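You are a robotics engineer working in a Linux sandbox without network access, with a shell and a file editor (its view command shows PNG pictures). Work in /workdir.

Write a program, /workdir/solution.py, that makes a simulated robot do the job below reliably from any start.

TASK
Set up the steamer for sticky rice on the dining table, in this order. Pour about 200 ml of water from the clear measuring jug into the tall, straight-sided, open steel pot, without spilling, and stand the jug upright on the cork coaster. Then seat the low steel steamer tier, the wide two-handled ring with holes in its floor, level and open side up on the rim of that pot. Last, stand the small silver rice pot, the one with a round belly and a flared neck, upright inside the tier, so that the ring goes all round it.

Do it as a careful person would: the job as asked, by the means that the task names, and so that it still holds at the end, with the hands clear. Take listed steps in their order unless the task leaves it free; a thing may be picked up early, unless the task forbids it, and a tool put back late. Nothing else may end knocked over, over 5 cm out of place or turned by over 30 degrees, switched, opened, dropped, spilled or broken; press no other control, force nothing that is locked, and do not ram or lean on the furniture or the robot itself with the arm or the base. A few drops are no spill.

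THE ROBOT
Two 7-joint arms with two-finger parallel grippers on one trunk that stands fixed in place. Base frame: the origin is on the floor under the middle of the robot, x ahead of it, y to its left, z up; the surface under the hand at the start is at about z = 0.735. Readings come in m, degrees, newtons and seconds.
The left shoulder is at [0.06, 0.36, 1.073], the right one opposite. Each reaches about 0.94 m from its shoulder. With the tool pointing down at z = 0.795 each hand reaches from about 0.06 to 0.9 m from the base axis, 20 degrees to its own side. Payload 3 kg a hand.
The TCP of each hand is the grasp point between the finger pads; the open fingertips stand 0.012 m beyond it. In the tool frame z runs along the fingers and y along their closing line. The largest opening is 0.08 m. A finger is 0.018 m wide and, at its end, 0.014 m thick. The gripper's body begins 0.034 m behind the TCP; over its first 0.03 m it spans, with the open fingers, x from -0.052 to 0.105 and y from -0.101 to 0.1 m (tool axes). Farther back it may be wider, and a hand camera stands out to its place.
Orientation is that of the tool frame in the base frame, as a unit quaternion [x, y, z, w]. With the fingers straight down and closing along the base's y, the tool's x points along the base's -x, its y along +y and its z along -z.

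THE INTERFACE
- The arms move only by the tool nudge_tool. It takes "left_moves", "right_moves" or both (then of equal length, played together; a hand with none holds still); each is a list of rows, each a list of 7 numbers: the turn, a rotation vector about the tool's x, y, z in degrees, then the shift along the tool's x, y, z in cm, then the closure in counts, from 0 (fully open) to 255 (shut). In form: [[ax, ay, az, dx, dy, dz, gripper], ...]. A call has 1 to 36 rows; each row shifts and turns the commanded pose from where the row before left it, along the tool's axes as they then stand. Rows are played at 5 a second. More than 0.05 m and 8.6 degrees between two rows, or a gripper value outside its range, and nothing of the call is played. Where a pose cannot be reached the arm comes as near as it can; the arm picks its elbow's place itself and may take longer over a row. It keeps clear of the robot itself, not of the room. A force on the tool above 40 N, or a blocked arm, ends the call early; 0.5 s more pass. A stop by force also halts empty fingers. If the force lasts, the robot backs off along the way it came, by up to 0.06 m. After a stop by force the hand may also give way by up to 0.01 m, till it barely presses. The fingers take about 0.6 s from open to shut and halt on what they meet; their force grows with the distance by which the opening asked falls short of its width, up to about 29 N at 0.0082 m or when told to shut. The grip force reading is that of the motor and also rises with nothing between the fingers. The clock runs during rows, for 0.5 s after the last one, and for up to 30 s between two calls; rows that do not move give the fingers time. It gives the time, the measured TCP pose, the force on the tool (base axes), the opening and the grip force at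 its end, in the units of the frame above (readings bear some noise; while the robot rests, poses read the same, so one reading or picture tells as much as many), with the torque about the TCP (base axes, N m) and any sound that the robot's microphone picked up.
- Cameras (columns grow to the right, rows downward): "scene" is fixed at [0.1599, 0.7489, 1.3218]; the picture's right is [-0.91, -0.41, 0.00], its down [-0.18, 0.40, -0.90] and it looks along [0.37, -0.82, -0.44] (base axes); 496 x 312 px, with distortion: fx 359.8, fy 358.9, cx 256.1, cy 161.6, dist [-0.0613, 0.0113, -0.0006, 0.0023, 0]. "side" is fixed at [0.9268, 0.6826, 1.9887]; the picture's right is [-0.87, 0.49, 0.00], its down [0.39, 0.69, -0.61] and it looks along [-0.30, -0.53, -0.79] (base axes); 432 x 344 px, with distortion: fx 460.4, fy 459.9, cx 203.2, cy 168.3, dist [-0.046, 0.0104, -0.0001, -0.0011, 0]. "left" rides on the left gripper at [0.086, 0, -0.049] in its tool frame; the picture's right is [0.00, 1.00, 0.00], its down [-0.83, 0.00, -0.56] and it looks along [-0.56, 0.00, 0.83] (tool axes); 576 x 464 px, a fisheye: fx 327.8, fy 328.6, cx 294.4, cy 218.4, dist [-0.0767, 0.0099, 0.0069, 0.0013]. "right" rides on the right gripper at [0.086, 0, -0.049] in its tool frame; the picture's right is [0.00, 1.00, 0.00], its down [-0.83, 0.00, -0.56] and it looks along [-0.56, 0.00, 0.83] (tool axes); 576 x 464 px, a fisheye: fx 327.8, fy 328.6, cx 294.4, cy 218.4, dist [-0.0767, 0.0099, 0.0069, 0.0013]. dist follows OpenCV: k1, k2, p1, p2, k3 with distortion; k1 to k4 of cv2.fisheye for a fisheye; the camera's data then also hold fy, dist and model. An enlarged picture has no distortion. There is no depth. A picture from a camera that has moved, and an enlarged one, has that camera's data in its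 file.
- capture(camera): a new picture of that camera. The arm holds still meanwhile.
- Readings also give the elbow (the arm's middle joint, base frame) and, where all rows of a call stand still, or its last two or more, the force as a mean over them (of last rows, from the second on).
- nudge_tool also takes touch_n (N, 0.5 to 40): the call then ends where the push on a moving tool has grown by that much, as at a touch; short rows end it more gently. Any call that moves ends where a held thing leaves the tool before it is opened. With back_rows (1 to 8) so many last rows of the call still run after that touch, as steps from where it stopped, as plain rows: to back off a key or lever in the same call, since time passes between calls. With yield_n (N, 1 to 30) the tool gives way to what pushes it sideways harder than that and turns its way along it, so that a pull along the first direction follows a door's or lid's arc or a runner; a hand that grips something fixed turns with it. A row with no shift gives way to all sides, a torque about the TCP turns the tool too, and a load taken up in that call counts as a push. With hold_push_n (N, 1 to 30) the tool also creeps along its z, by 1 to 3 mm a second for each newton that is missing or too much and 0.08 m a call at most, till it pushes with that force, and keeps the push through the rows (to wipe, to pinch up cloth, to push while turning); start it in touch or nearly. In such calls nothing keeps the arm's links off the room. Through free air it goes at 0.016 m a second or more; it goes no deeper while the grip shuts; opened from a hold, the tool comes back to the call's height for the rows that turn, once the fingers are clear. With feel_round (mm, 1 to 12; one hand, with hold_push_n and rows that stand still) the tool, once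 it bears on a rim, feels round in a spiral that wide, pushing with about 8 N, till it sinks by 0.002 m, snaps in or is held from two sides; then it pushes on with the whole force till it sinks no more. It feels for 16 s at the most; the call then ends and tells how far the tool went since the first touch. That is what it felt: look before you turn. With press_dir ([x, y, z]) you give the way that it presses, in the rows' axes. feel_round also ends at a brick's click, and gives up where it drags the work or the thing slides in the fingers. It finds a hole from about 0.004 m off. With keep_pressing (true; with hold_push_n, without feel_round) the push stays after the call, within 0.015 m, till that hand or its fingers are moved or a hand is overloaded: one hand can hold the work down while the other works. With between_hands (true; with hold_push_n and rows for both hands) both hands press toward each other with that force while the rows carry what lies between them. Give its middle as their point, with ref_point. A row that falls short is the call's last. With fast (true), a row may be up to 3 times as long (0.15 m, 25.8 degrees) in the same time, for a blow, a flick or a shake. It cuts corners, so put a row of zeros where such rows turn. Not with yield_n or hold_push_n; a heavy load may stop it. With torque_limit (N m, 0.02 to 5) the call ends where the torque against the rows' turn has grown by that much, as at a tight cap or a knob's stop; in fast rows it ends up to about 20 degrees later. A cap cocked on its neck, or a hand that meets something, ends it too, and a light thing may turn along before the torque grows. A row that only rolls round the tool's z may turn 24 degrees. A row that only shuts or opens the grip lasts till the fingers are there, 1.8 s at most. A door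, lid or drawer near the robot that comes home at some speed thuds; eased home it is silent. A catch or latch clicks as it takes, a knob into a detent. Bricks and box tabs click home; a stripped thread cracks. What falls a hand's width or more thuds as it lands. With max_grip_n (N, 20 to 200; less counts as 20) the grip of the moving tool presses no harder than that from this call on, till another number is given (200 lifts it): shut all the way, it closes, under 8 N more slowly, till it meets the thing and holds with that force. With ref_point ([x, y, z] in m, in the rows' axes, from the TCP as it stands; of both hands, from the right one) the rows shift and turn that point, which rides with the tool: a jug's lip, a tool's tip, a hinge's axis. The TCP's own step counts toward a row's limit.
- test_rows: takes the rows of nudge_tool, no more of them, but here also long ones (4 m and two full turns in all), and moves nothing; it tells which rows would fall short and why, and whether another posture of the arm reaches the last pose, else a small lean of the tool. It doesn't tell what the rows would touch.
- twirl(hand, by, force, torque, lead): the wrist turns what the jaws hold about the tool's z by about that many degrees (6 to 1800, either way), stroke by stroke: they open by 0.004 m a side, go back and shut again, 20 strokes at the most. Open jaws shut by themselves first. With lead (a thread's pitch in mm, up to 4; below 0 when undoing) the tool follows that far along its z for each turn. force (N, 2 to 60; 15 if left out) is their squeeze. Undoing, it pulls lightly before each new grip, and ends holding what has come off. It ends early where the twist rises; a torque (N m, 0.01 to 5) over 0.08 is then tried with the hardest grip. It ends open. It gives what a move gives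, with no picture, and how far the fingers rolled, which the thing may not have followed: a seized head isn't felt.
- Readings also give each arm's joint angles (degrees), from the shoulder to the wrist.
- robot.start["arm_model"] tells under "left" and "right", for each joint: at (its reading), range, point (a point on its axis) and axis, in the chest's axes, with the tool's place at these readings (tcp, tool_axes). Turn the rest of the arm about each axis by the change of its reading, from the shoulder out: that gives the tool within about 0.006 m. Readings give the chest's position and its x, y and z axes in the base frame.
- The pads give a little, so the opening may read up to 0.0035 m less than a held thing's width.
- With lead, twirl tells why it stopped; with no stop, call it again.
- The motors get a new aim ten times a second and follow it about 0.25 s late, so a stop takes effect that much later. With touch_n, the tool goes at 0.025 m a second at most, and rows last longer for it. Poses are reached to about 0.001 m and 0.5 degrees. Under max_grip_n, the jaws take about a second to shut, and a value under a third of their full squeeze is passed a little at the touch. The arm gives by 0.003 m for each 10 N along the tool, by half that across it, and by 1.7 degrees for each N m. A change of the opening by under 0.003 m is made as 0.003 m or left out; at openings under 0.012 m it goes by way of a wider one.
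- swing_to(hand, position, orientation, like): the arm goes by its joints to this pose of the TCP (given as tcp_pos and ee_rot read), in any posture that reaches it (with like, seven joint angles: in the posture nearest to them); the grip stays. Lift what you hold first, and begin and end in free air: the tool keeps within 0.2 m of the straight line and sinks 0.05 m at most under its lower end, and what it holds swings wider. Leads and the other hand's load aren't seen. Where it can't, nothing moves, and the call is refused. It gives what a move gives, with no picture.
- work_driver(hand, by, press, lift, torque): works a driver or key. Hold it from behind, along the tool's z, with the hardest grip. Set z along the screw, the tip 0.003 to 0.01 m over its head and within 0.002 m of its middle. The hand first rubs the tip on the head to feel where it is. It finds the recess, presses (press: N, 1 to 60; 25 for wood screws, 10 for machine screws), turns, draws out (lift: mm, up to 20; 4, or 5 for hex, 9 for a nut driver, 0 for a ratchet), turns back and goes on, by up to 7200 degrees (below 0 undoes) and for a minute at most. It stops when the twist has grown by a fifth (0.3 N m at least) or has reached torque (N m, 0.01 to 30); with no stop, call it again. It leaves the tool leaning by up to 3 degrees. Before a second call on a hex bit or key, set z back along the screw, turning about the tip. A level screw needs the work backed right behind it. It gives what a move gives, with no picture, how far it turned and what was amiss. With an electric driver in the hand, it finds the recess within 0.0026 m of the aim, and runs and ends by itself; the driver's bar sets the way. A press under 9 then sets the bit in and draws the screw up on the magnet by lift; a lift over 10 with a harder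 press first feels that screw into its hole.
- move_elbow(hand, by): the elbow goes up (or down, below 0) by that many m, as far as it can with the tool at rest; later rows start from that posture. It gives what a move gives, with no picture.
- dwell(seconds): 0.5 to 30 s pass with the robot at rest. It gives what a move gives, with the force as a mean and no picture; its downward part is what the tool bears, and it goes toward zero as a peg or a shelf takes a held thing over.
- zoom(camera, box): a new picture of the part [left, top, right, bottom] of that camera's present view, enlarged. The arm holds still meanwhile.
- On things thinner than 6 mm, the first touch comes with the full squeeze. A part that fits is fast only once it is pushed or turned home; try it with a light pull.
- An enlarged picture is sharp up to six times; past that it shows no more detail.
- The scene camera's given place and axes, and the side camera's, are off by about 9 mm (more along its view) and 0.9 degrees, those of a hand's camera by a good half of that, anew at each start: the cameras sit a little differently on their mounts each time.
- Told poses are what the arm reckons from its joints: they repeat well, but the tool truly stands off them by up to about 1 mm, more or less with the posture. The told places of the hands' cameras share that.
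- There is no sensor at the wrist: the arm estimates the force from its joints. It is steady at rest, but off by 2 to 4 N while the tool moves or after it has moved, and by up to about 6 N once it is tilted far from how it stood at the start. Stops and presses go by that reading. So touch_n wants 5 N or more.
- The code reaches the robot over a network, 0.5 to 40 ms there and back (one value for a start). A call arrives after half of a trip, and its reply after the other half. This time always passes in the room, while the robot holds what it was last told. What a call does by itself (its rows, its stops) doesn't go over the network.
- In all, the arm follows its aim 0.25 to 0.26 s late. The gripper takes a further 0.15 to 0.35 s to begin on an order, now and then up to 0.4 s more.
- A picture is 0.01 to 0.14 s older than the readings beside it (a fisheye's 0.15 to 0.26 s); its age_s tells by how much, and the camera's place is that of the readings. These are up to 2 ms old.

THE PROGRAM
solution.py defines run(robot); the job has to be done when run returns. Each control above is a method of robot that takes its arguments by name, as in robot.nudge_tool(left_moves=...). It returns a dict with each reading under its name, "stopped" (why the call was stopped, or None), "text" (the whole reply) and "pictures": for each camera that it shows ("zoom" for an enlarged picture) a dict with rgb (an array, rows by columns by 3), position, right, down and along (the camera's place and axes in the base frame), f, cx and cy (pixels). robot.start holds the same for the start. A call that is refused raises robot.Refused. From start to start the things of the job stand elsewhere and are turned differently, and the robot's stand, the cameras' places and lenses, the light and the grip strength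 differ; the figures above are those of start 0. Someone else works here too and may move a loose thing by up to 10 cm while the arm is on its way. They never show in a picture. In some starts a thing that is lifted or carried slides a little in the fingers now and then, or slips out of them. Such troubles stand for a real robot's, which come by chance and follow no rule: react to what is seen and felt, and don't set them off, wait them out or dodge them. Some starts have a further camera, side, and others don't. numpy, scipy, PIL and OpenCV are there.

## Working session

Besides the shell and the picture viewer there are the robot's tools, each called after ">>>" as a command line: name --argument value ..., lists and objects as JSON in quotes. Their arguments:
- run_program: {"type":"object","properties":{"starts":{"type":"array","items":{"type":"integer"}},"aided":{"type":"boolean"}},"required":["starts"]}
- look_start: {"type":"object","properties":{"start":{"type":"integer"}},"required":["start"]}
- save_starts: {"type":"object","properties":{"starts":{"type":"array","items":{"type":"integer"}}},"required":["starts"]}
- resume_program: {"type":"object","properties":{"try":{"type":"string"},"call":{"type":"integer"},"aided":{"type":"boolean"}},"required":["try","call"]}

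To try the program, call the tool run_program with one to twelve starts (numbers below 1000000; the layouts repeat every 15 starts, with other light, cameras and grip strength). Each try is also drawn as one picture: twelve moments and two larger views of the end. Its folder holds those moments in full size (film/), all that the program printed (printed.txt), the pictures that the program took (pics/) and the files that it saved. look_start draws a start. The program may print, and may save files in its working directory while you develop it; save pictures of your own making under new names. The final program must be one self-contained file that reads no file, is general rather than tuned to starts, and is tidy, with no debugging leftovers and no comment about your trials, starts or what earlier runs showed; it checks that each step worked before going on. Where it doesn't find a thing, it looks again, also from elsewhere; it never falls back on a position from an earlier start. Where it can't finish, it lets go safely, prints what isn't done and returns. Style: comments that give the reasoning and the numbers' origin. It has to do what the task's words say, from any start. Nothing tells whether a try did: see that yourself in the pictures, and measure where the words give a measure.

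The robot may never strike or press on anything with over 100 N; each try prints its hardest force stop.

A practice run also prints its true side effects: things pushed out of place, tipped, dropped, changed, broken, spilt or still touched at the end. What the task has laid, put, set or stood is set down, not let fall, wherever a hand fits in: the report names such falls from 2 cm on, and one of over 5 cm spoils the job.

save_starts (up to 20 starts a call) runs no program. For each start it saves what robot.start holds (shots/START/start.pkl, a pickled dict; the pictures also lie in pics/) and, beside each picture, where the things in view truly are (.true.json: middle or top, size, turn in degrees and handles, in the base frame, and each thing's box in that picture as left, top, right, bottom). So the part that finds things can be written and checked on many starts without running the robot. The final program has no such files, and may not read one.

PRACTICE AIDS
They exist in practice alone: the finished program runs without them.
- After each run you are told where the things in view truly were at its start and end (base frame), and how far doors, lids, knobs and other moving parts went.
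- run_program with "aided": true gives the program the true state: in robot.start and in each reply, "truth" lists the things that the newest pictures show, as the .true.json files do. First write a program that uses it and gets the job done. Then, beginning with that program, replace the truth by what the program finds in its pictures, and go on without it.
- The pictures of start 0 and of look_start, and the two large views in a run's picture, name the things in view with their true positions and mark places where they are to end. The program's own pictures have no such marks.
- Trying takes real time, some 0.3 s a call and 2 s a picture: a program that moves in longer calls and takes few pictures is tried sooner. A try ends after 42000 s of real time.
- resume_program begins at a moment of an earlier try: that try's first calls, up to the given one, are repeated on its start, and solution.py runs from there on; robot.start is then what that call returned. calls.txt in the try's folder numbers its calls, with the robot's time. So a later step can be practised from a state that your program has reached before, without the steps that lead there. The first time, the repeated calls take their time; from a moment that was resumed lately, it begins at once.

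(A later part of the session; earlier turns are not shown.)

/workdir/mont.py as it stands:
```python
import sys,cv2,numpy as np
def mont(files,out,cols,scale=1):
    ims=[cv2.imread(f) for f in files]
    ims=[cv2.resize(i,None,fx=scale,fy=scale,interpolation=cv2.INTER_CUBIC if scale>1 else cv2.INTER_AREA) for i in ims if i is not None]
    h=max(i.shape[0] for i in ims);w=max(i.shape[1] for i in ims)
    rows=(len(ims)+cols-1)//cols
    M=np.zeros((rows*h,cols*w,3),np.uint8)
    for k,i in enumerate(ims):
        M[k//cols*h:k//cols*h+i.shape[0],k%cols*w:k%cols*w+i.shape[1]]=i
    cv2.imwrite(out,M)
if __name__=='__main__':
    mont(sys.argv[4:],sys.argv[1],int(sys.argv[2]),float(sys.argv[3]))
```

View /workdir/v/a.png

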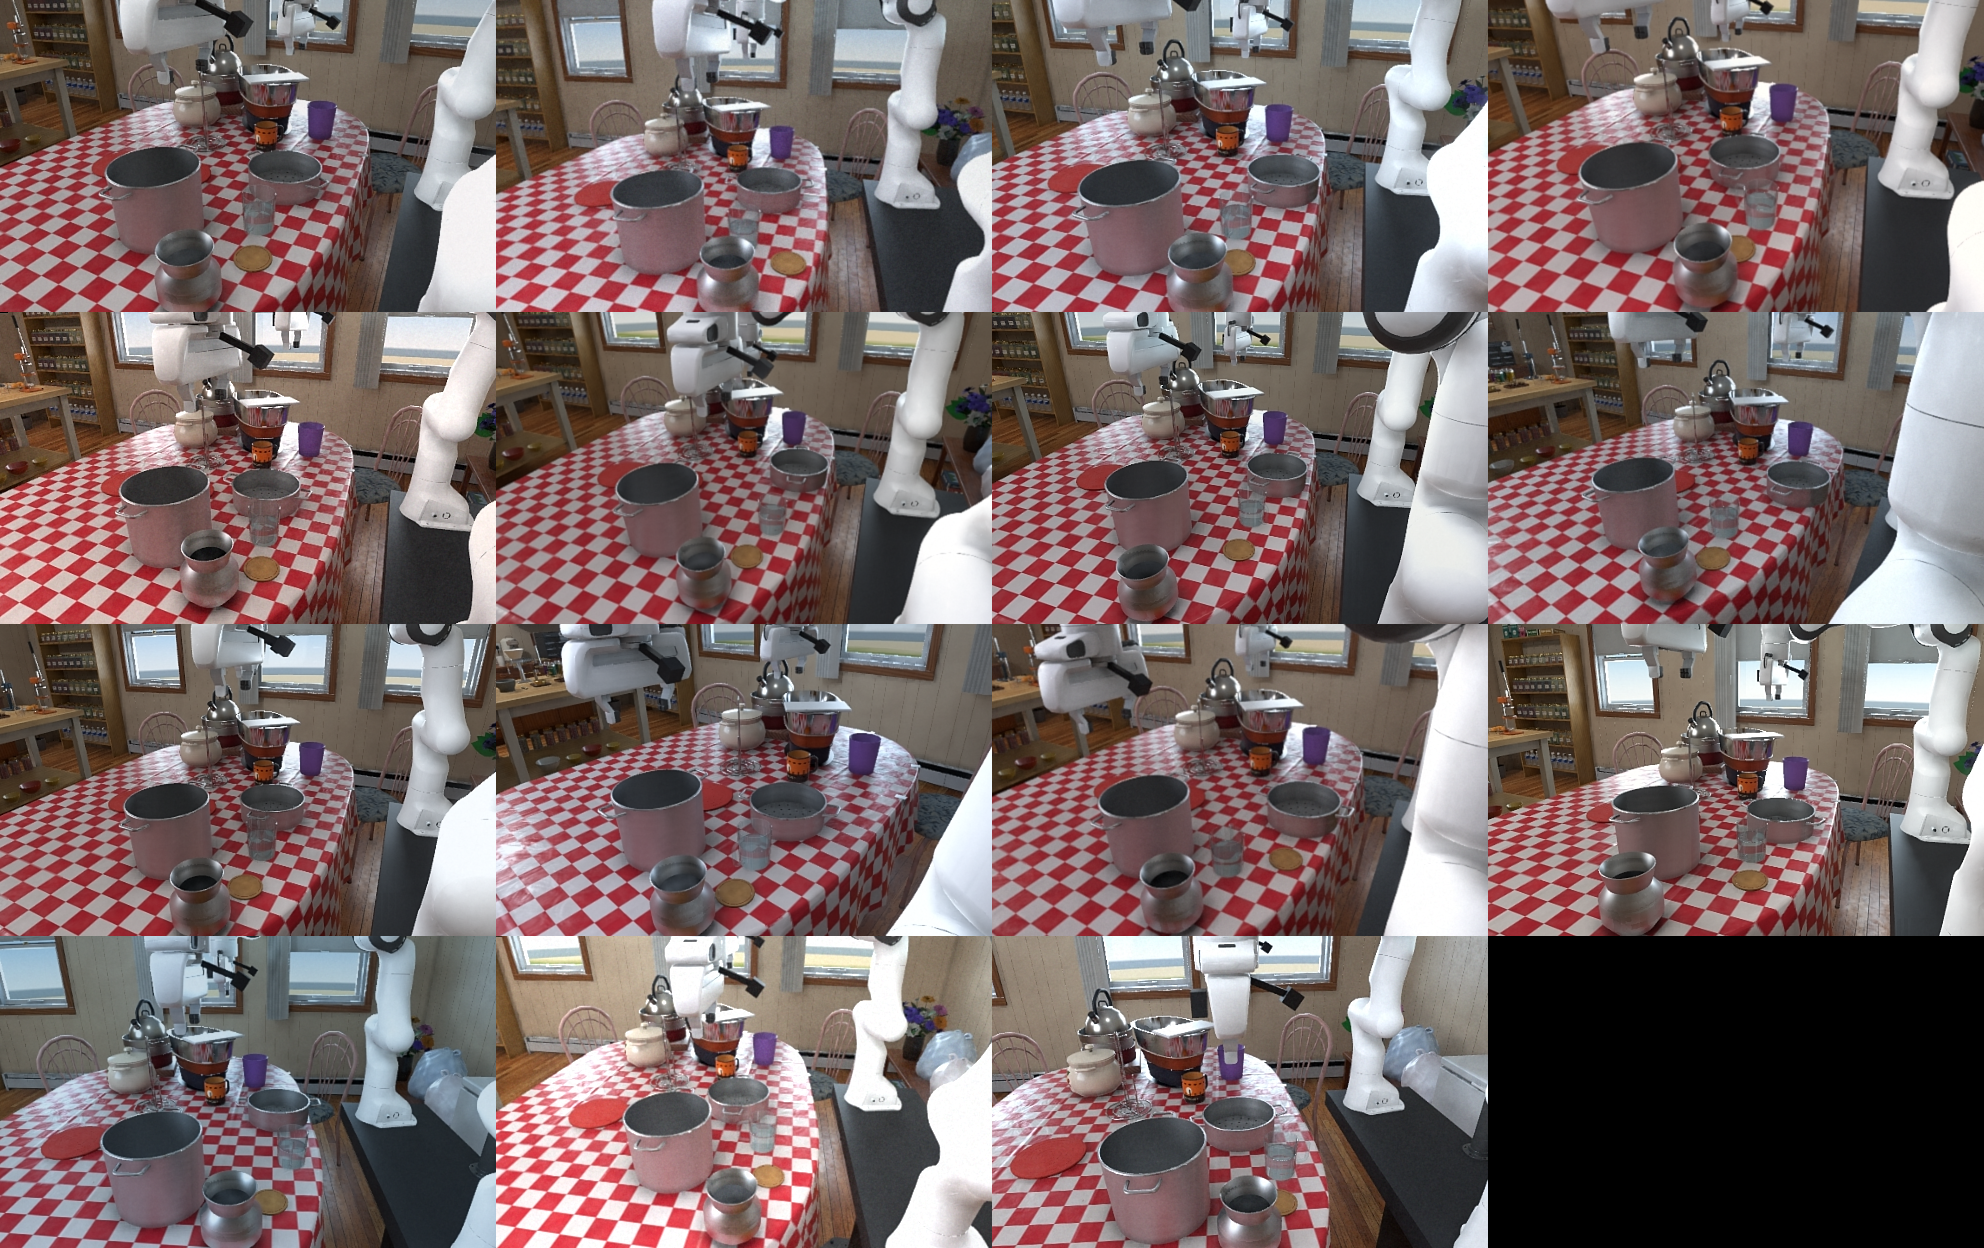

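View /workdir/v/b.png

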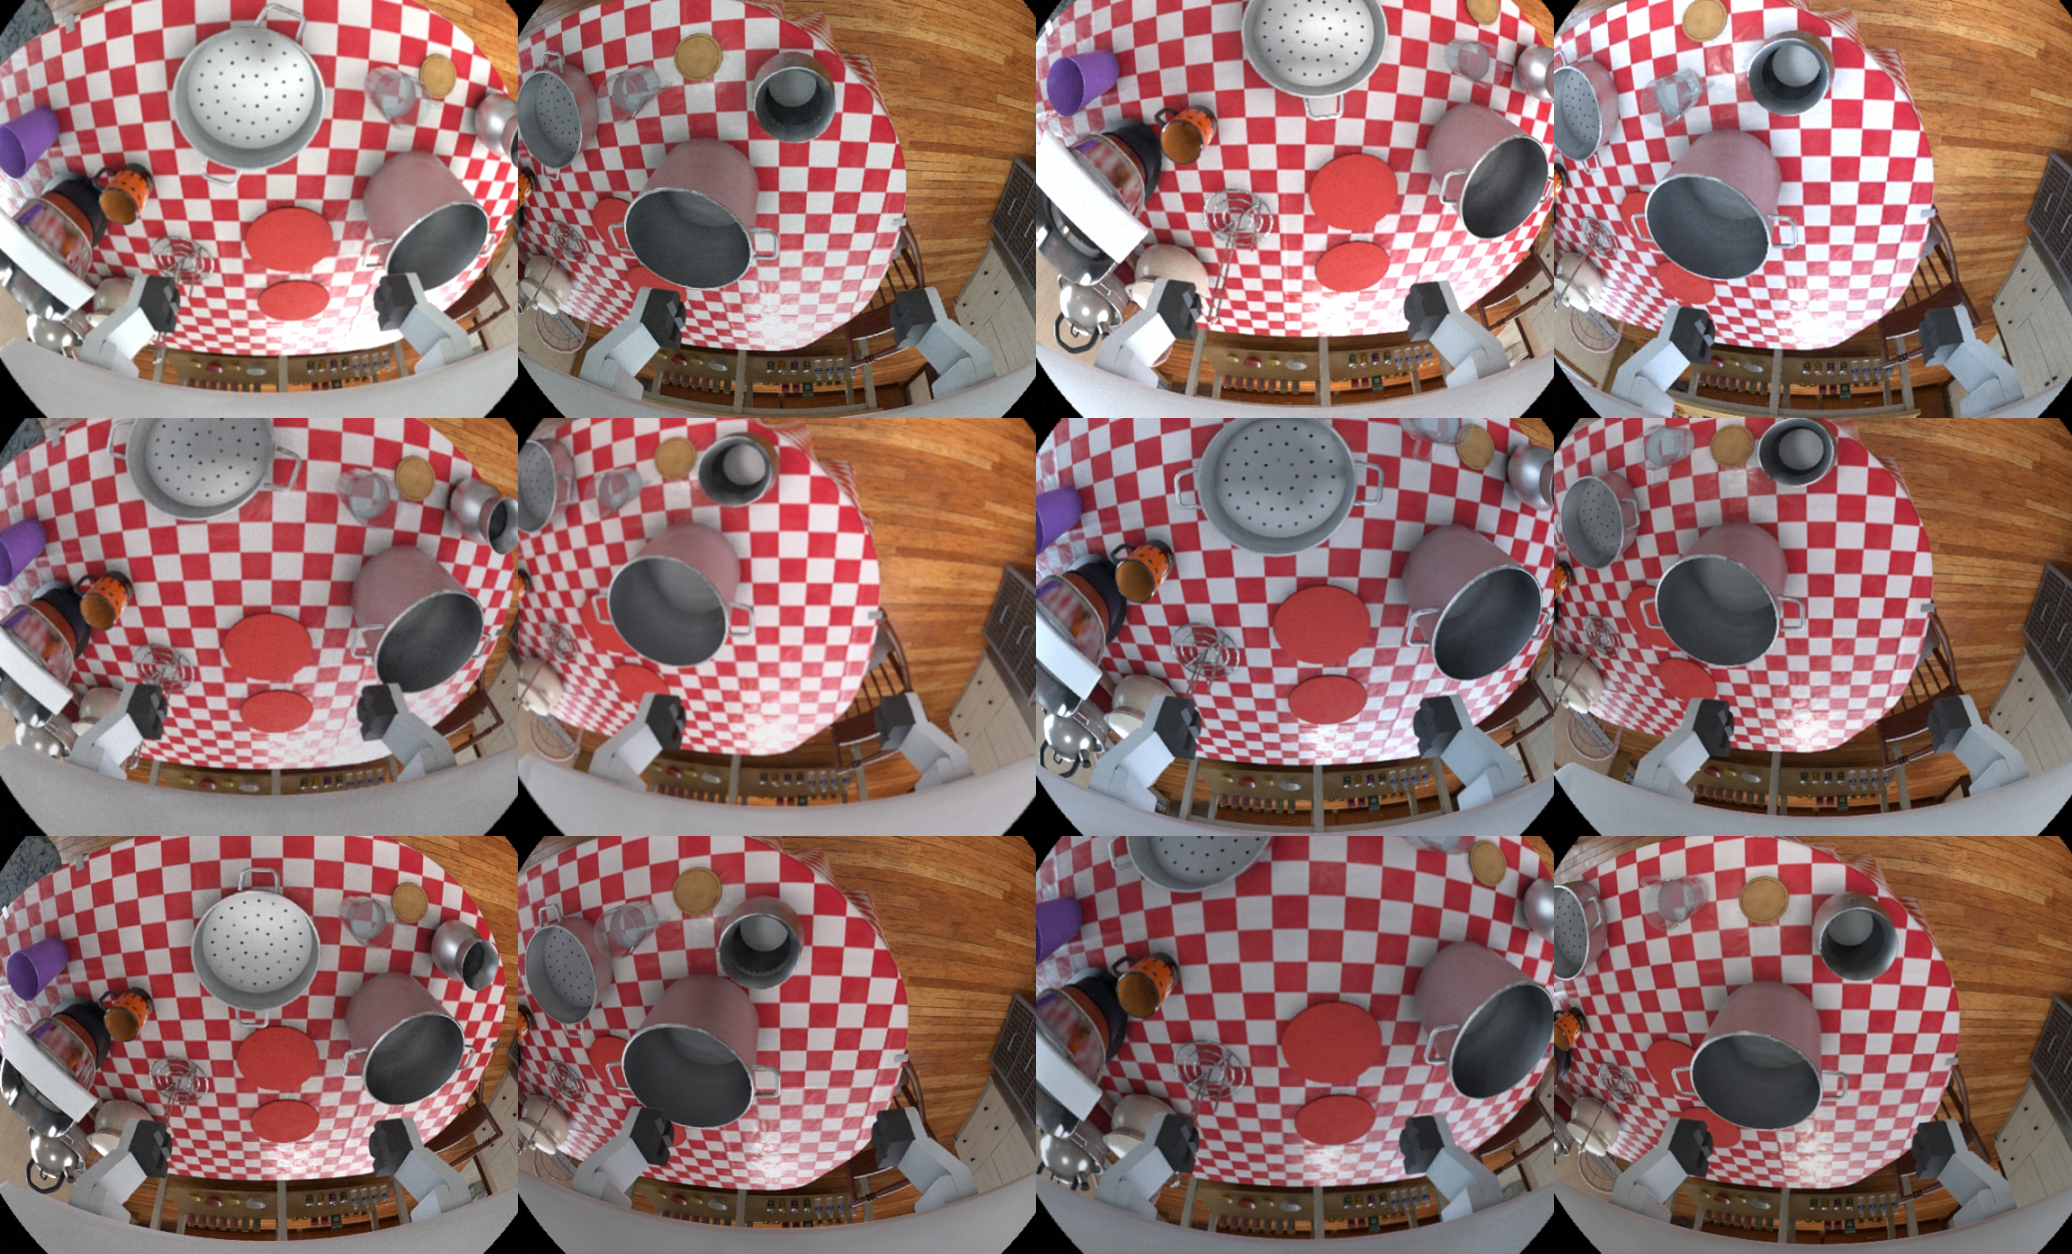

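```bash
cd /workdir; cat > lib0.py <<'E'
import numpy as np, cv2, pickle
from scipy.spatial.transform import Rotation as Rot
DOWN=np.diag([-1.,1,-1])
def Rz(a): return Rot.from_euler('z',a,degrees=True).as_matrix()
def Ry(a): return Rot.from_euler('y',a,degrees=True).as_matrix()
def Rx(a): return Rot.from_euler('x',a,degrees=True).as_matrix()
CAM_P=np.array([0.086,0,-0.049])
class Bot:
    def __init__(s,robot):
        s.r=robot; s.last=dict(robot.start); s.grip={'left':0,'right':0}; s.n=0
    def pose(s,h):
        return np.array(s.last[h+'_tcp_pos']),Rot.from_quat(s.last[h+'_ee_rot']).as_matrix()
    def upd(s,rep):
        s.last.update(rep); return rep
    def rows(s,h,wps,step=0.04,ang=8.0):
        p,R=s.pose(h); rows=[]
        for q,Q in wps:
            q=np.array(q,float); rv=Rot.from_matrix(R.T@Q).as_rotvec()
            n=max(1,int(np.ceil(max(np.linalg.norm(q-p)/step,np.degrees(np.linalg.norm(rv))/ang))))
            d=(q-p)/n; dR=Rot.from_rotvec(rv/n).as_matrix()
            for i in range(n):
                rows.append([*np.degrees(rv/n),*(100*R.T@d),s.grip[h]])
                R=R@dR
            p=q
        return [[float(x) for x in r] for r in rows]
    def go(s,h,wps,step=0.04,ang=8.0,**kw):
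        rows=s.rows(h,wps,step,ang)
        for i in range(0,len(rows),36):
            rep=s.upd(s.r.nudge_tool(**{h+'_moves':rows[i:i+36]},**kw))
            if rep['stopped']: print('STOP',rep['stopped']); break
        p,R=s.pose(h); q,Q=wps[-1]
        print('go',h,np.round(q,4),'err mm',np.round(1000*(p-q),1),'deg',np.round(np.degrees(Rot.from_matrix(R.T@Q).as_rotvec()),2),'F',s.last[h+'_wrist_force'],'T',s.last[h+'_ft_torque'],'J',s.last[h+'_joint angles'],'t',s.last['t'])
        return rep
    def setgrip(s,h,g,**kw):
        s.grip[h]=g
        rep=s.upd(s.r.nudge_tool(**{h+'_moves':[[0,0,0,0,0,0,g]]*3},**kw)); print('grip',g,rep[h+'_opening'],rep[h+'_gripper_force'],rep['stopped']); return rep
def project(cam,P):
    P=np.atleast_2d(P)-cam['position']
    x,y,z=P@cam['right'],P@cam['down'],P@cam['along']
    d=cam.get('dist'); fy=cam.get('fy',cam['f'])
    if cam.get('model')=='fisheye':
        r=np.hypot(x,y)+1e-12; t=np.arctan2(r,z); td=t*(1+d[0]*t**2+d[1]*t**4+d[2]*t**6+d[3]*t**8)
        u,v=x/r*td,y/r*td
    else:
        u,v=x/z,y/z
        if d is not None:
            r2=u*u+v*v; k=1+d[0]*r2+d[1]*r2**2+d[4]*r2**3
            u,v=u*k+2*d[2]*u*v+d[3]*(r2+2*u*u),v*k+d[2]*(r2+2*v*v)+2*d[3]*u*v
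    return np.stack([cam['f']*u+cam['cx'],fy*v+cam['cy']],-1)
def look_pose(cam_pos,target,roll_ref=None):
    # tool pose for a hand camera at cam_pos looking at target; picture is upside down (tool x up)
    a=np.array(target,float)-cam_pos; a/=np.linalg.norm(a)
    y=np.cross([0,0,1.],a) if roll_ref is None else np.array(roll_ref,float)-a*np.dot(a,roll_ref)
    y/=np.linalg.norm(y)
    d=np.cross(a,y)
    W=np.stack([y,d,a],1); T=np.array([[0,1,0],[-.8274,0,-.5616],[-.5616,0,.8274]]).T
    R=Rot.from_matrix(W@T.T).as_matrix()
    return np.array(cam_pos)-R@CAM_P,R
E
cat > ex1.py <<'E'
def run(robot):
    b=Bot(robot)
    th={t['name']:t for t in robot.start['truth']}
    print(robot.start['truth'])
    J=np.array(th['measuring jug']['centre'])
    def zoom(c,cam,P,half):
        u,v=project(cam,P)[0]
        rep=robot.zoom(camera=c,box=[int(u-half),int(v-half),int(u+half),int(v+half)])
        z=rep['pictures']['zoom']; print('zoom',c,z['rgb'].shape,{k:v for k,v in z.items() if k!='rgb'})
        print(rep['text'])
    for c in ['scene','side','left','right']:
        if c in robot.start['pictures']:
            zoom(c,robot.start['pictures'][c],J,45 if c in('scene','side') else 70)
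    rep=b.go('right',[look_pose(J+[0,0,0.30],J,[0,1,0])])
    print(rep['text'],list(rep['pictures']))
    cam=robot.capture(camera='right')['pictures']['right']
    zoom('right',cam,J,110)
    rep=b.go('right',[look_pose(J+[-0.17,-0.1,0.2],J)])
    cam=robot.capture(camera='right')['pictures']['right']
    zoom('right',cam,J,110)
    rep=b.go('right',[look_pose(J+[-0.25,-0.1,0.12],J)])
    cam=robot.capture(camera='right')['pictures']['right']
    zoom('right',cam,J,110)
E
cat lib0.py ex1.py > solution.py
```

```text
(no output)
```

>>> run_program --starts '[0]' --aided true

```text
start 0: the program ran to its end; ended at 7 s after 13 calls; force stops 0; side effects: none; picture: runs/002_start0/film.png
truly, at the start (base frame, m): measuring jug middle [0.5, 0.04, 0.79], turned 90.0 degrees; steamer pot middle [0.74, 0.13, 0.83], turned 90.0 degrees; cork coaster middle [0.46, 0.14, 0.738], turned 90.0 degrees; steamer tier middle [0.522, -0.221, 0.774], turned -22.0 degrees; sticky rice pot middle [0.521, 0.311, 0.806], turned -76.0 degrees
truly, at the end (base frame, m): measuring jug middle [0.5, 0.04, 0.79], turned 90.0 degrees; steamer pot middle [0.74, 0.13, 0.83], turned 90.0 degrees; cork coaster middle [0.46, 0.14, 0.738], turned 90.0 degrees; steamer tier middle [0.522, -0.221, 0.774], turned -22.0 degrees; sticky rice pot middle [0.521, 0.311, 0.806], turned -76.0 degrees
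3) {'position': array([ 0.402 , -0.1878,  1.2319]), 'right': array([-1.1e-03,  1.0e+00, -3.0e-04]), 'down': array([0.8277, 0.0011, 0.5613]), 'along': array([ 5.613e-01,  2.000e-04, -8.277e-01]), 'f': 752.2, 'cx': -193.8, 'cy': 653.7, 'age_s': 0.229}
2.29 times; it has an f, cx and cy of its own
go right [0.5436 0.04   1.0012] err mm [-0.1 -0.1  1. ] deg [-0.11  0.23 -0.03] F [-3.5, -1.4, -1.4] T [0.26, -0.24, -0.19] J [21.6, 37.7, 16.8, 74.8, 9.7, 96.3, 36.3] t 3.0
t: 3.0
left_tcp_pos: [0.4936, 0.2974, 1.2136]
left_ee_rot: [0.0, 1.0, 0.0, 0.0]
left_wrist_force: [1.2, 0.2, 0.3]
left_ft_torque: [0.03, 0.18, -0.15]
left_opening: 0.0801
left_gripper_force: 0.0
left_joint angles: [2.6, -22.1, 4.6, 120.6, 1.8, 81.4, 6.6]
left_elbow: [0.017, 0.355, 1.397]
right_tcp_pos: [0.5435, 0.0399, 1.0022]
right_ee_rot: [0.0, 0.957, -0.001, -0.292]
right_wrist_force: [-3.5, -1.4, -1.4]
right_ft_torque: [0.26, -0.24, -0.19]
right_opening: 0.0801
right_gripper_force: 0.0
right_joint angles: [21.6, 37.7, 16.8, 74.8, 9.7, 96.3, 36.3]
right_elbow: [0.2891, -0.2439, 1.275]
right joints allow a turn about the tool's z of: [90.0, -280.0]
chest position: [0.0001, 0.0, 1.0729]
chest axes: [[1.0, 0.0, 0.0], [0.0, 1.0, 0.0], [0.0, 0.0, 1.0]] []
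zoom right (576, 576, 3) {'position': array([0.5   , 0.038 , 1.0914]), 'right': array([-9.0e-04,  1.0e+00, -1.6e-03]), 'down': array([1.    , 0.001 , 0.0063]), 'along': array([ 0.0063, -0.0016, -1.    ]), 'f': 775.3, 'cx': 280.4, 'cy': 294.7, 'age_s': 0.248}
2.37 times; it has an f, cx and cy of its own
go right [ 0.4105 -0.0126  0.9574] err mm [0.5 0.2 0.2] deg [ 0.41 -0.1   0.11] F [-0.7, -0.7, 0.4] T [0.09, 0.0, -0.07] J [23.7, -3.3, 21.5, 144.1, -2.1, 29.0, 16.3] t 5.0
zoom right (576, 576, 3) {'position': array([ 0.3312, -0.0616,  0.9917]), 'right': array([-0.5092,  0.8606,  0.006 ]), 'down': array([0.6163, 0.3598, 0.7005]), 'along': array([ 0.6007,  0.3604, -0.7136]), 'f': 776.2, 'cx': 289.0, 'cy': 291.8, 'age_s': 0.239}
2.37 times; it has an f, cx and cy of its own
go right [ 0.3418 -0.0233  0.9137] err mm [-1.3 -0.2  0. ] deg [-0.12 -0.04 -0.08] F [-0.7, -0.6, 0.3] T [0.03, -0.14, 0.13] J [-5.9, -6.7, 50.1, 154.3, -84.3, 7.2, 106.0] t 6.5
zoom right (576, 576, 3) {'position': array([ 0.2494, -0.0618,  0.9114]), 'right': array([-0.3694,  0.9293, -0.0027]), 'down': array([0.3794, 0.1533, 0.9125]), 'along': array([ 0.8483,  0.336 , -0.4092]), 'f': 776.6, 'cx': 280.2, 'cy': 289.0, 'age_s': 0.227}
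2.37 times; it has an f, cx and cy of its own
```

```bash
cd /workdir; ls -R runs/002_start0; cat runs/002_start0/calls.txt; head -c 2500 runs/002_start0/printed.txt; python3 mont.py v/a.png 3 1 runs/002_start0/pics/*zoom*.png
```

```text
runs/002_start0:
calls.txt
film
film.png
pics
printed.txt
solution.py

runs/002_start0/film:
00_0s.png
01_0s.png
02_0s.png
03_5s.png
04_5s.png
05_5s.png
06_5s.png
07_5s.png
08_5s.png
09_7s.png
10_7s.png
11_7s.png

runs/002_start0/pics:
000_left.json
000_left.png
000_right.json
000_right.png
000_scene.json
000_scene.png
000_side.json
000_side.png
001_zoom.json
001_zoom.png
002_zoom.json
002_zoom.png
003_zoom.json
003_zoom.png
004_zoom.json
004_zoom.png
006_right.json
006_right.png
007_zoom.json
007_zoom.png
010_right.json
010_right.png
011_zoom.json
011_zoom.png
013_right.json
013_right.png
014_zoom.json
014_zoom.png
1 0.1 s zoom
2 0.1 s zoom
3 0.1 s zoom
4 0.1 s zoom
5 3.0 s nudge_tool
6 3.1 s capture
7 3.1 s zoom
8 5.0 s nudge_tool
9 5.0 s capture
10 5.1 s zoom
11 6.5 s nudge_tool
12 6.6 s capture
13 6.6 s zoom
[{'name': 'measuring jug', 'centre': [0.5, 0.04, 0.79], 'size': [0.13, 0.086, 0.11], 'yaw': 90.0, 'tilt': 0, 'foot_top_z': [0.735, 0.845], 'handles': [[0.5, 0.097, 0.799]]}, {'name': 'steamer pot', 'centre': [0.74, 0.13, 0.83], 'size': [0.324, 0.232, 0.19], 'yaw': 90.0, 'tilt': 0, 'foot_top_z': [0.735, 0.925]}, {'name': 'cork coaster', 'centre': [0.46, 0.14, 0.738], 'size': [0.094, 0.094, 0.006], 'yaw': 90.0, 'tilt': 0, 'foot_top_z': [0.735, 0.741]}, {'name': 'steamer tier', 'centre': [0.522, -0.221, 0.774], 'size': [0.325, 0.233, 0.078], 'yaw': -22.0, 'tilt': 0, 'foot_top_z': [0.735, 0.813]}, {'name': 'sticky rice pot', 'centre': [0.521, 0.311, 0.806], 'size': [0.132, 0.126, 0.143], 'yaw': -76.0, 'tilt': 0, 'foot_top_z': [0.735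, 0.878]}]
zoom scene (312, 496, 3) {'position': array([0.1599, 0.7489, 1.3218]), 'right': array([-0.9107, -0.413 ,  0.    ]), 'down': array([-0.1828,  0.403 , -0.8967]), 'along': array([ 0.3704, -0.8167, -0.4426]), 'f': 1234.4, 'cx': 272.7, 'cy': -11.8, 'age_s': 0.045}
3.43 times; it has an f, cx and cy of its own
zoom side (343, 432, 3) {'position': array([0.9268, 0.6826, 1.9887]), 'right': array([-0.8698,  0.4934,  0.    ]), 'down': array([ 0.3891,  0.686 , -0.6148]), 'along': array([-0.3033, -0.5348, -0.7887]), 'f': 1748.5, 'cx': 151.8, 'cy': 12.3, 'age_s': 0.037}
3.80 times; it has an f, cx and cy of its own
zoom left (576, 576, 3) {'position': array([0.4071, 0.2978, 1.263 ]), 'right': array([-5.0e-04,  1.0e+00, -1.1e-03]), 'down': array([0.8274, 0.0011, 0.5617]), 'along': array([ 5.617e-01, -6.000e-04, -8.274e-01]), 'f': 701.0, 'cx': 777.2, 'cy': 658.7, 'age_s': 0.161}
2.14 times; it has an f, cx and cy of its own
zoom right (576, 576, 3) {'position': array([ 0.402 , -0.1878,  1.2319]), 'right': array([-1.1e-03,  1.0e+00, -3.0e-04]), 'down': array([0.8277, 0.0011, 0.5613]), 'along': array([ 5.613e-01,  2.000e-04, -8.277e-01]), 'f': 752.2, 'cx': -193.8, 'cy': 653.7, 'age_s': 0.229}
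2.29 times; it has an f, cx and cy of its own
go right [0.5436 0.04   1.0012] err mm [-0.1 -0.1  1. ] deg [-0.11  0.23 -0.03] F [-3.5, -1.4, -1.4] T [0.26, -0.24, -0.19] J [21.6, 37.7, 16.8, 74.8, 9.7, 96.3, 36.3] t 3.0
t: 3.0
left_tcp_pos: [0.4936, 0.2974, 1.2136]
left_ee_rot: [0.0, 1.0, 0.0, 0.0]
left_wrist_force: [1.2, 0.2, 0.3]
left_ft_torque: [0.03, 0.18, -0.15]
left_opening: 0.0801
left_gripper_force: 0.0
left_joint angles: [2.6, -22.1, 4.6, 120.6, 1.8, 81.4, 6.6]
left_elbow: [0.017, 0.355, 1.397]
right_tcp_pos: [0.5435, 0.0399, 1.0022]
right_e
```

View /workdir/v/a.png

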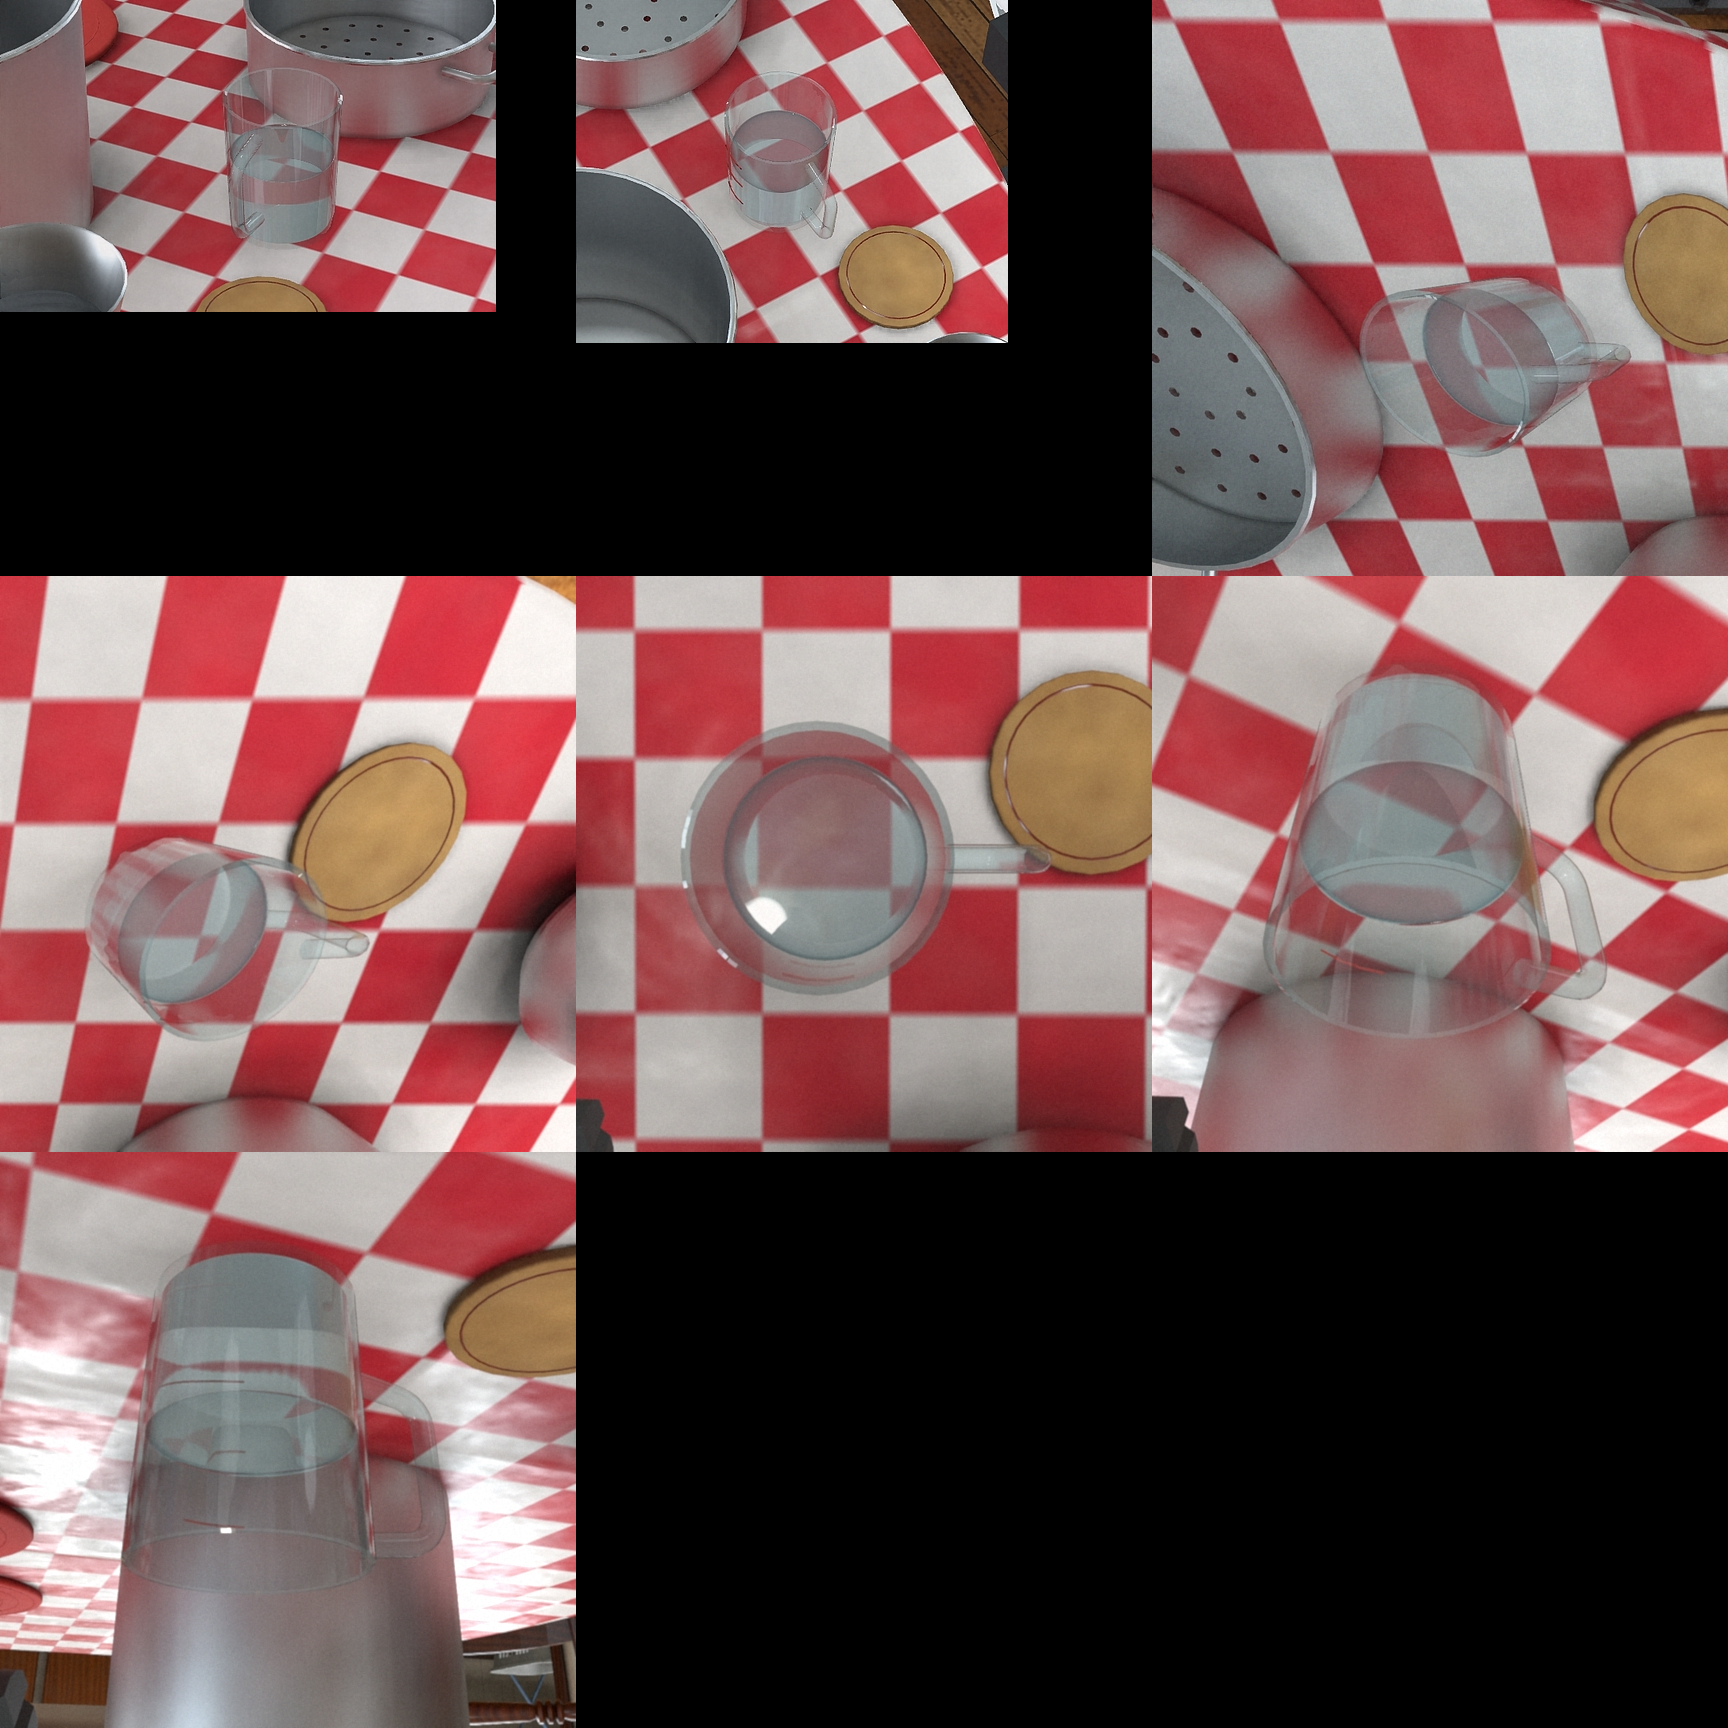

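```bash
cd /workdir; cat > ex2.py <<'E'
def run(robot):
    b=Bot(robot)
    th={t['name']:np.array(t['centre']) for t in robot.start['truth']}
    def zoom(c,P,rad):
        cam=robot.capture(camera=c)['pictures'][c]
        u,v=project(cam,P)[0]; half=cam['f']*rad/np.linalg.norm(P-cam['position'])
        rep=robot.zoom(camera=c,box=[int(u-half),int(v-half),int(u+half),int(v+half)])
    T=th['steamer tier']; P=th['steamer pot']; R=th['sticky rice pot']; J=th['measuring jug']
    b.go('right',[look_pose(T+[0,0,0.40],T,[0,1,0])]); zoom('right',T,0.17)
    b.go('right',[look_pose(T+[-0.3,0,0.2],T)]); zoom('right',T,0.17)
    b.go('right',[look_pose(T+[-0.3,-0.1,0.04],T+[0,0,-0.03])]); zoom('right',T,0.17); zoom('right',T+[-0.04,0.11,0],0.06)
    b.go('right',[look_pose(T+[-0.3,0,0.2],T)]);
    b.go('right',[look_pose(J+[-0.25,-0.1,0.2],J)]);
    b.go('right',[look_pose(J+[-0.25,-0.0,0.04],J)]); zoom('right',J,0.08)
    b.go('right',[look_pose(J+[-0.25,-0.1,0.2],J)]);
    b.go('right',[look_pose(T+[0,0,0.40],T,[0,1,0])])
    b.go('left',[look_pose(P+[-0.05,0,0.40],P,[0,1,0])]); zoom('left',P,0.2)
    b.go('left',[look_pose(R+[0,0,0.30],R,[0,1,0])]); zoom('left',R,0.1)
    b.go('left',[look_pose(R+[-0.2,0.15,0.2],R)]); zoom('left',R,0.1)
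    b.go('left',[look_pose(R+[-0.2,0.22,0.04],R)]); zoom('left',R,0.1); zoom('left',P+[0,0,0.05],0.15)
E
cat lib0.py ex2.py > solution.py
```

```text
(no output)
```

>>> run_program --starts '[8]' --aided true

```text
start 8: the program ran to its end; ended at 26 s after 32 calls; force stops 0; side effects: none; picture: runs/003_start8/film.png
truly, at the start (base frame, m): measuring jug middle [0.5, 0.04, 0.79], turned 90.0 degrees; steamer pot middle [0.74, 0.13, 0.83], turned 90.0 degrees; cork coaster middle [0.483, 0.173, 0.738], turned 180.0 degrees; steamer tier middle [0.56, -0.22, 0.774], turned 90.0 degrees; sticky rice pot middle [0.521, 0.319, 0.806], turned -71.0 degrees
truly, at the end (base frame, m): measuring jug middle [0.5, 0.04, 0.79], turned 90.0 degrees; steamer pot middle [0.74, 0.13, 0.83], turned 90.0 degrees; cork coaster middle [0.483, 0.173, 0.738], turned 180.0 degrees; steamer tier middle [0.56, -0.22, 0.774], turned 90.0 degrees; sticky rice pot middle [0.521, 0.319, 0.806], turned -71.0 degrees; autumn mug middle [0.688, -0.489, 0.788], turned -130.0 degrees; plastic box lid middle [0.725, -0.625, 0.988], turned 130.0 degrees; round trivet middle [0.872, -0.139, 0.739], turned 90.0 degrees
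go right [ 0.6036 -0.22    1.0852] err mm [-0.5  0.   0.4] deg [ 0.08 -0.02  0.14] F [1.2, -2.2, 1.3] T [0.36, 0.11, 0.01] J [10.0, 25.0, 2.2, 79.9, 6.3, 108.5, 12.2] t 1.6
go right [ 0.3581 -0.22    0.961 ] err mm [ 0.2  0.3 -0. ] deg [-0.36  0.12 -0.05] F [1.5, 0.2, 0.8] T [-0.24, 0.1, 0.11] J [-13.5, -56.0, 62.8, 173.7, 63.0, 37.1, -9.3] t 6.0
go right [ 0.3512 -0.2896  0.8374] err mm [  7.6  63.  110. ] deg [ -9.05 -18.93 -13.78] F [0.0, -2.0, 1.2] T [0.07, -0.02, 0.05] J [-23.5, -79.8, 78.8, 173.7, 86.9, 58.4, -22.4] t 7.2
go right [ 0.3581 -0.22    0.961 ] err mm [-0.7 -0.5  0.1] deg [ 0.02  0.   -0.47] F [-0.7, -1.7, -1.5] T [0.04, 0.0, 0.04] J [-24.3, -81.1, 74.8, 171.8, 80.7, 62.0, -18.0] t 8.1
go right [ 0.3404 -0.0238  0.9721] err mm [-0.7 -0.7 -0.3] deg [-0.03 -0.25 -0.06] F [0.1, 0.1, 0.1] T [-0.12, 0.17, -0.05] J [-24.3, -76.5, 79.1, 150.8, 80.0, 65.3, -18.9] t 10.4
go right [0.3446 0.04   0.8591] err mm [-0.5  0.1 -0.3] deg [-0.06  0.29  0.15] F [1.6, -0.1, 2.1] T [-0.38, 0.35, -0.01] J [-35.6, -58.4, 116.0, 146.8, 44.4, 4.5, 50.2] t 13.2
go right [ 0.3404 -0.0238  0.9721] err mm [ 1.1 -0.6 -1. ] deg [ 0.4  -0.17  0.48] F [2.0, -1.8, -0.3] T [0.12, 0.28, 0.22] J [-3.8, -27.8, 62.3, 156.4, 33.4, 24.6, 7.7] t 14.8
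go right [ 0.6036 -0.22    1.0852] err mm [-1.8 -2.4  1.9] deg [ 0.06  0.2  -0.58] F [1.6, 0.6, -0.4] T [0.08, 0.31, 0.27] J [-20.9, 30.4, 43.1, 80.7, -7.5, 108.3, 24.1] t 17.3
go left [0.7443 0.13   1.1473] err mm [-62.1  20.6  20.8] deg [-0.03  5.95  0.11] F [-0.1, 0.2, 1.3] T [-0.14, 0.01, 0.12] J [13.3, 47.7, 8.9, 29.7, 0.8, 122.8, 20.9] t 19.7
go left [0.5646 0.319  1.0172] err mm [-1.1  0.7  0.6] deg [-0.4   0.09 -0.24] F [0.1, -1.7, 1.7] T [0.09, -0.07, -0.02] J [-0.6, 17.2, 4.7, 101.7, 1.3, 95.2, 3.8] t 22.0
go left [0.3983 0.411  0.9846] err mm [ 0.6 -0.4  0.2] deg [ 0.14 -0.01 -0.06] F [-0.4, 0.0, 0.1] T [-0.04, -0.01, 0.04] J [-2.9, -36.1, -10.8, 169.9, 11.5, 34.9, -58.1] t 24.2
go left [0.3841 0.4695 0.8774] err mm [-0.   1.   0.3] deg [-0.02 -0.2  -0.18] F [-1.8, 0.2, 0.3] T [-0.21, -0.06, 0.22] J [40.2, -37.1, -83.9, 168.7, 35.7, 19.3, -124.3] t 25.9
```

```bash
cd /workdir; ls runs/003_start8/pics/*zoom*.png; python3 mont.py v/a.png 3 1 $(ls runs/003_start8/pics/*zoom*.png | head -9); python3 mont.py v/b.png 3 1 $(ls runs/003_start8/pics/*zoom*.png | tail -n +10)
```

```text
runs/003_start8/pics/003_zoom.png
runs/003_start8/pics/007_zoom.png
runs/003_start8/pics/010_zoom.png
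runs/003_start8/pics/012_zoom.png
runs/003_start8/pics/018_zoom.png
runs/003_start8/pics/024_zoom.png
runs/003_start8/pics/027_zoom.png
runs/003_start8/pics/030_zoom.png
runs/003_start8/pics/034_zoom.png
runs/003_start8/pics/036_zoom.png
```

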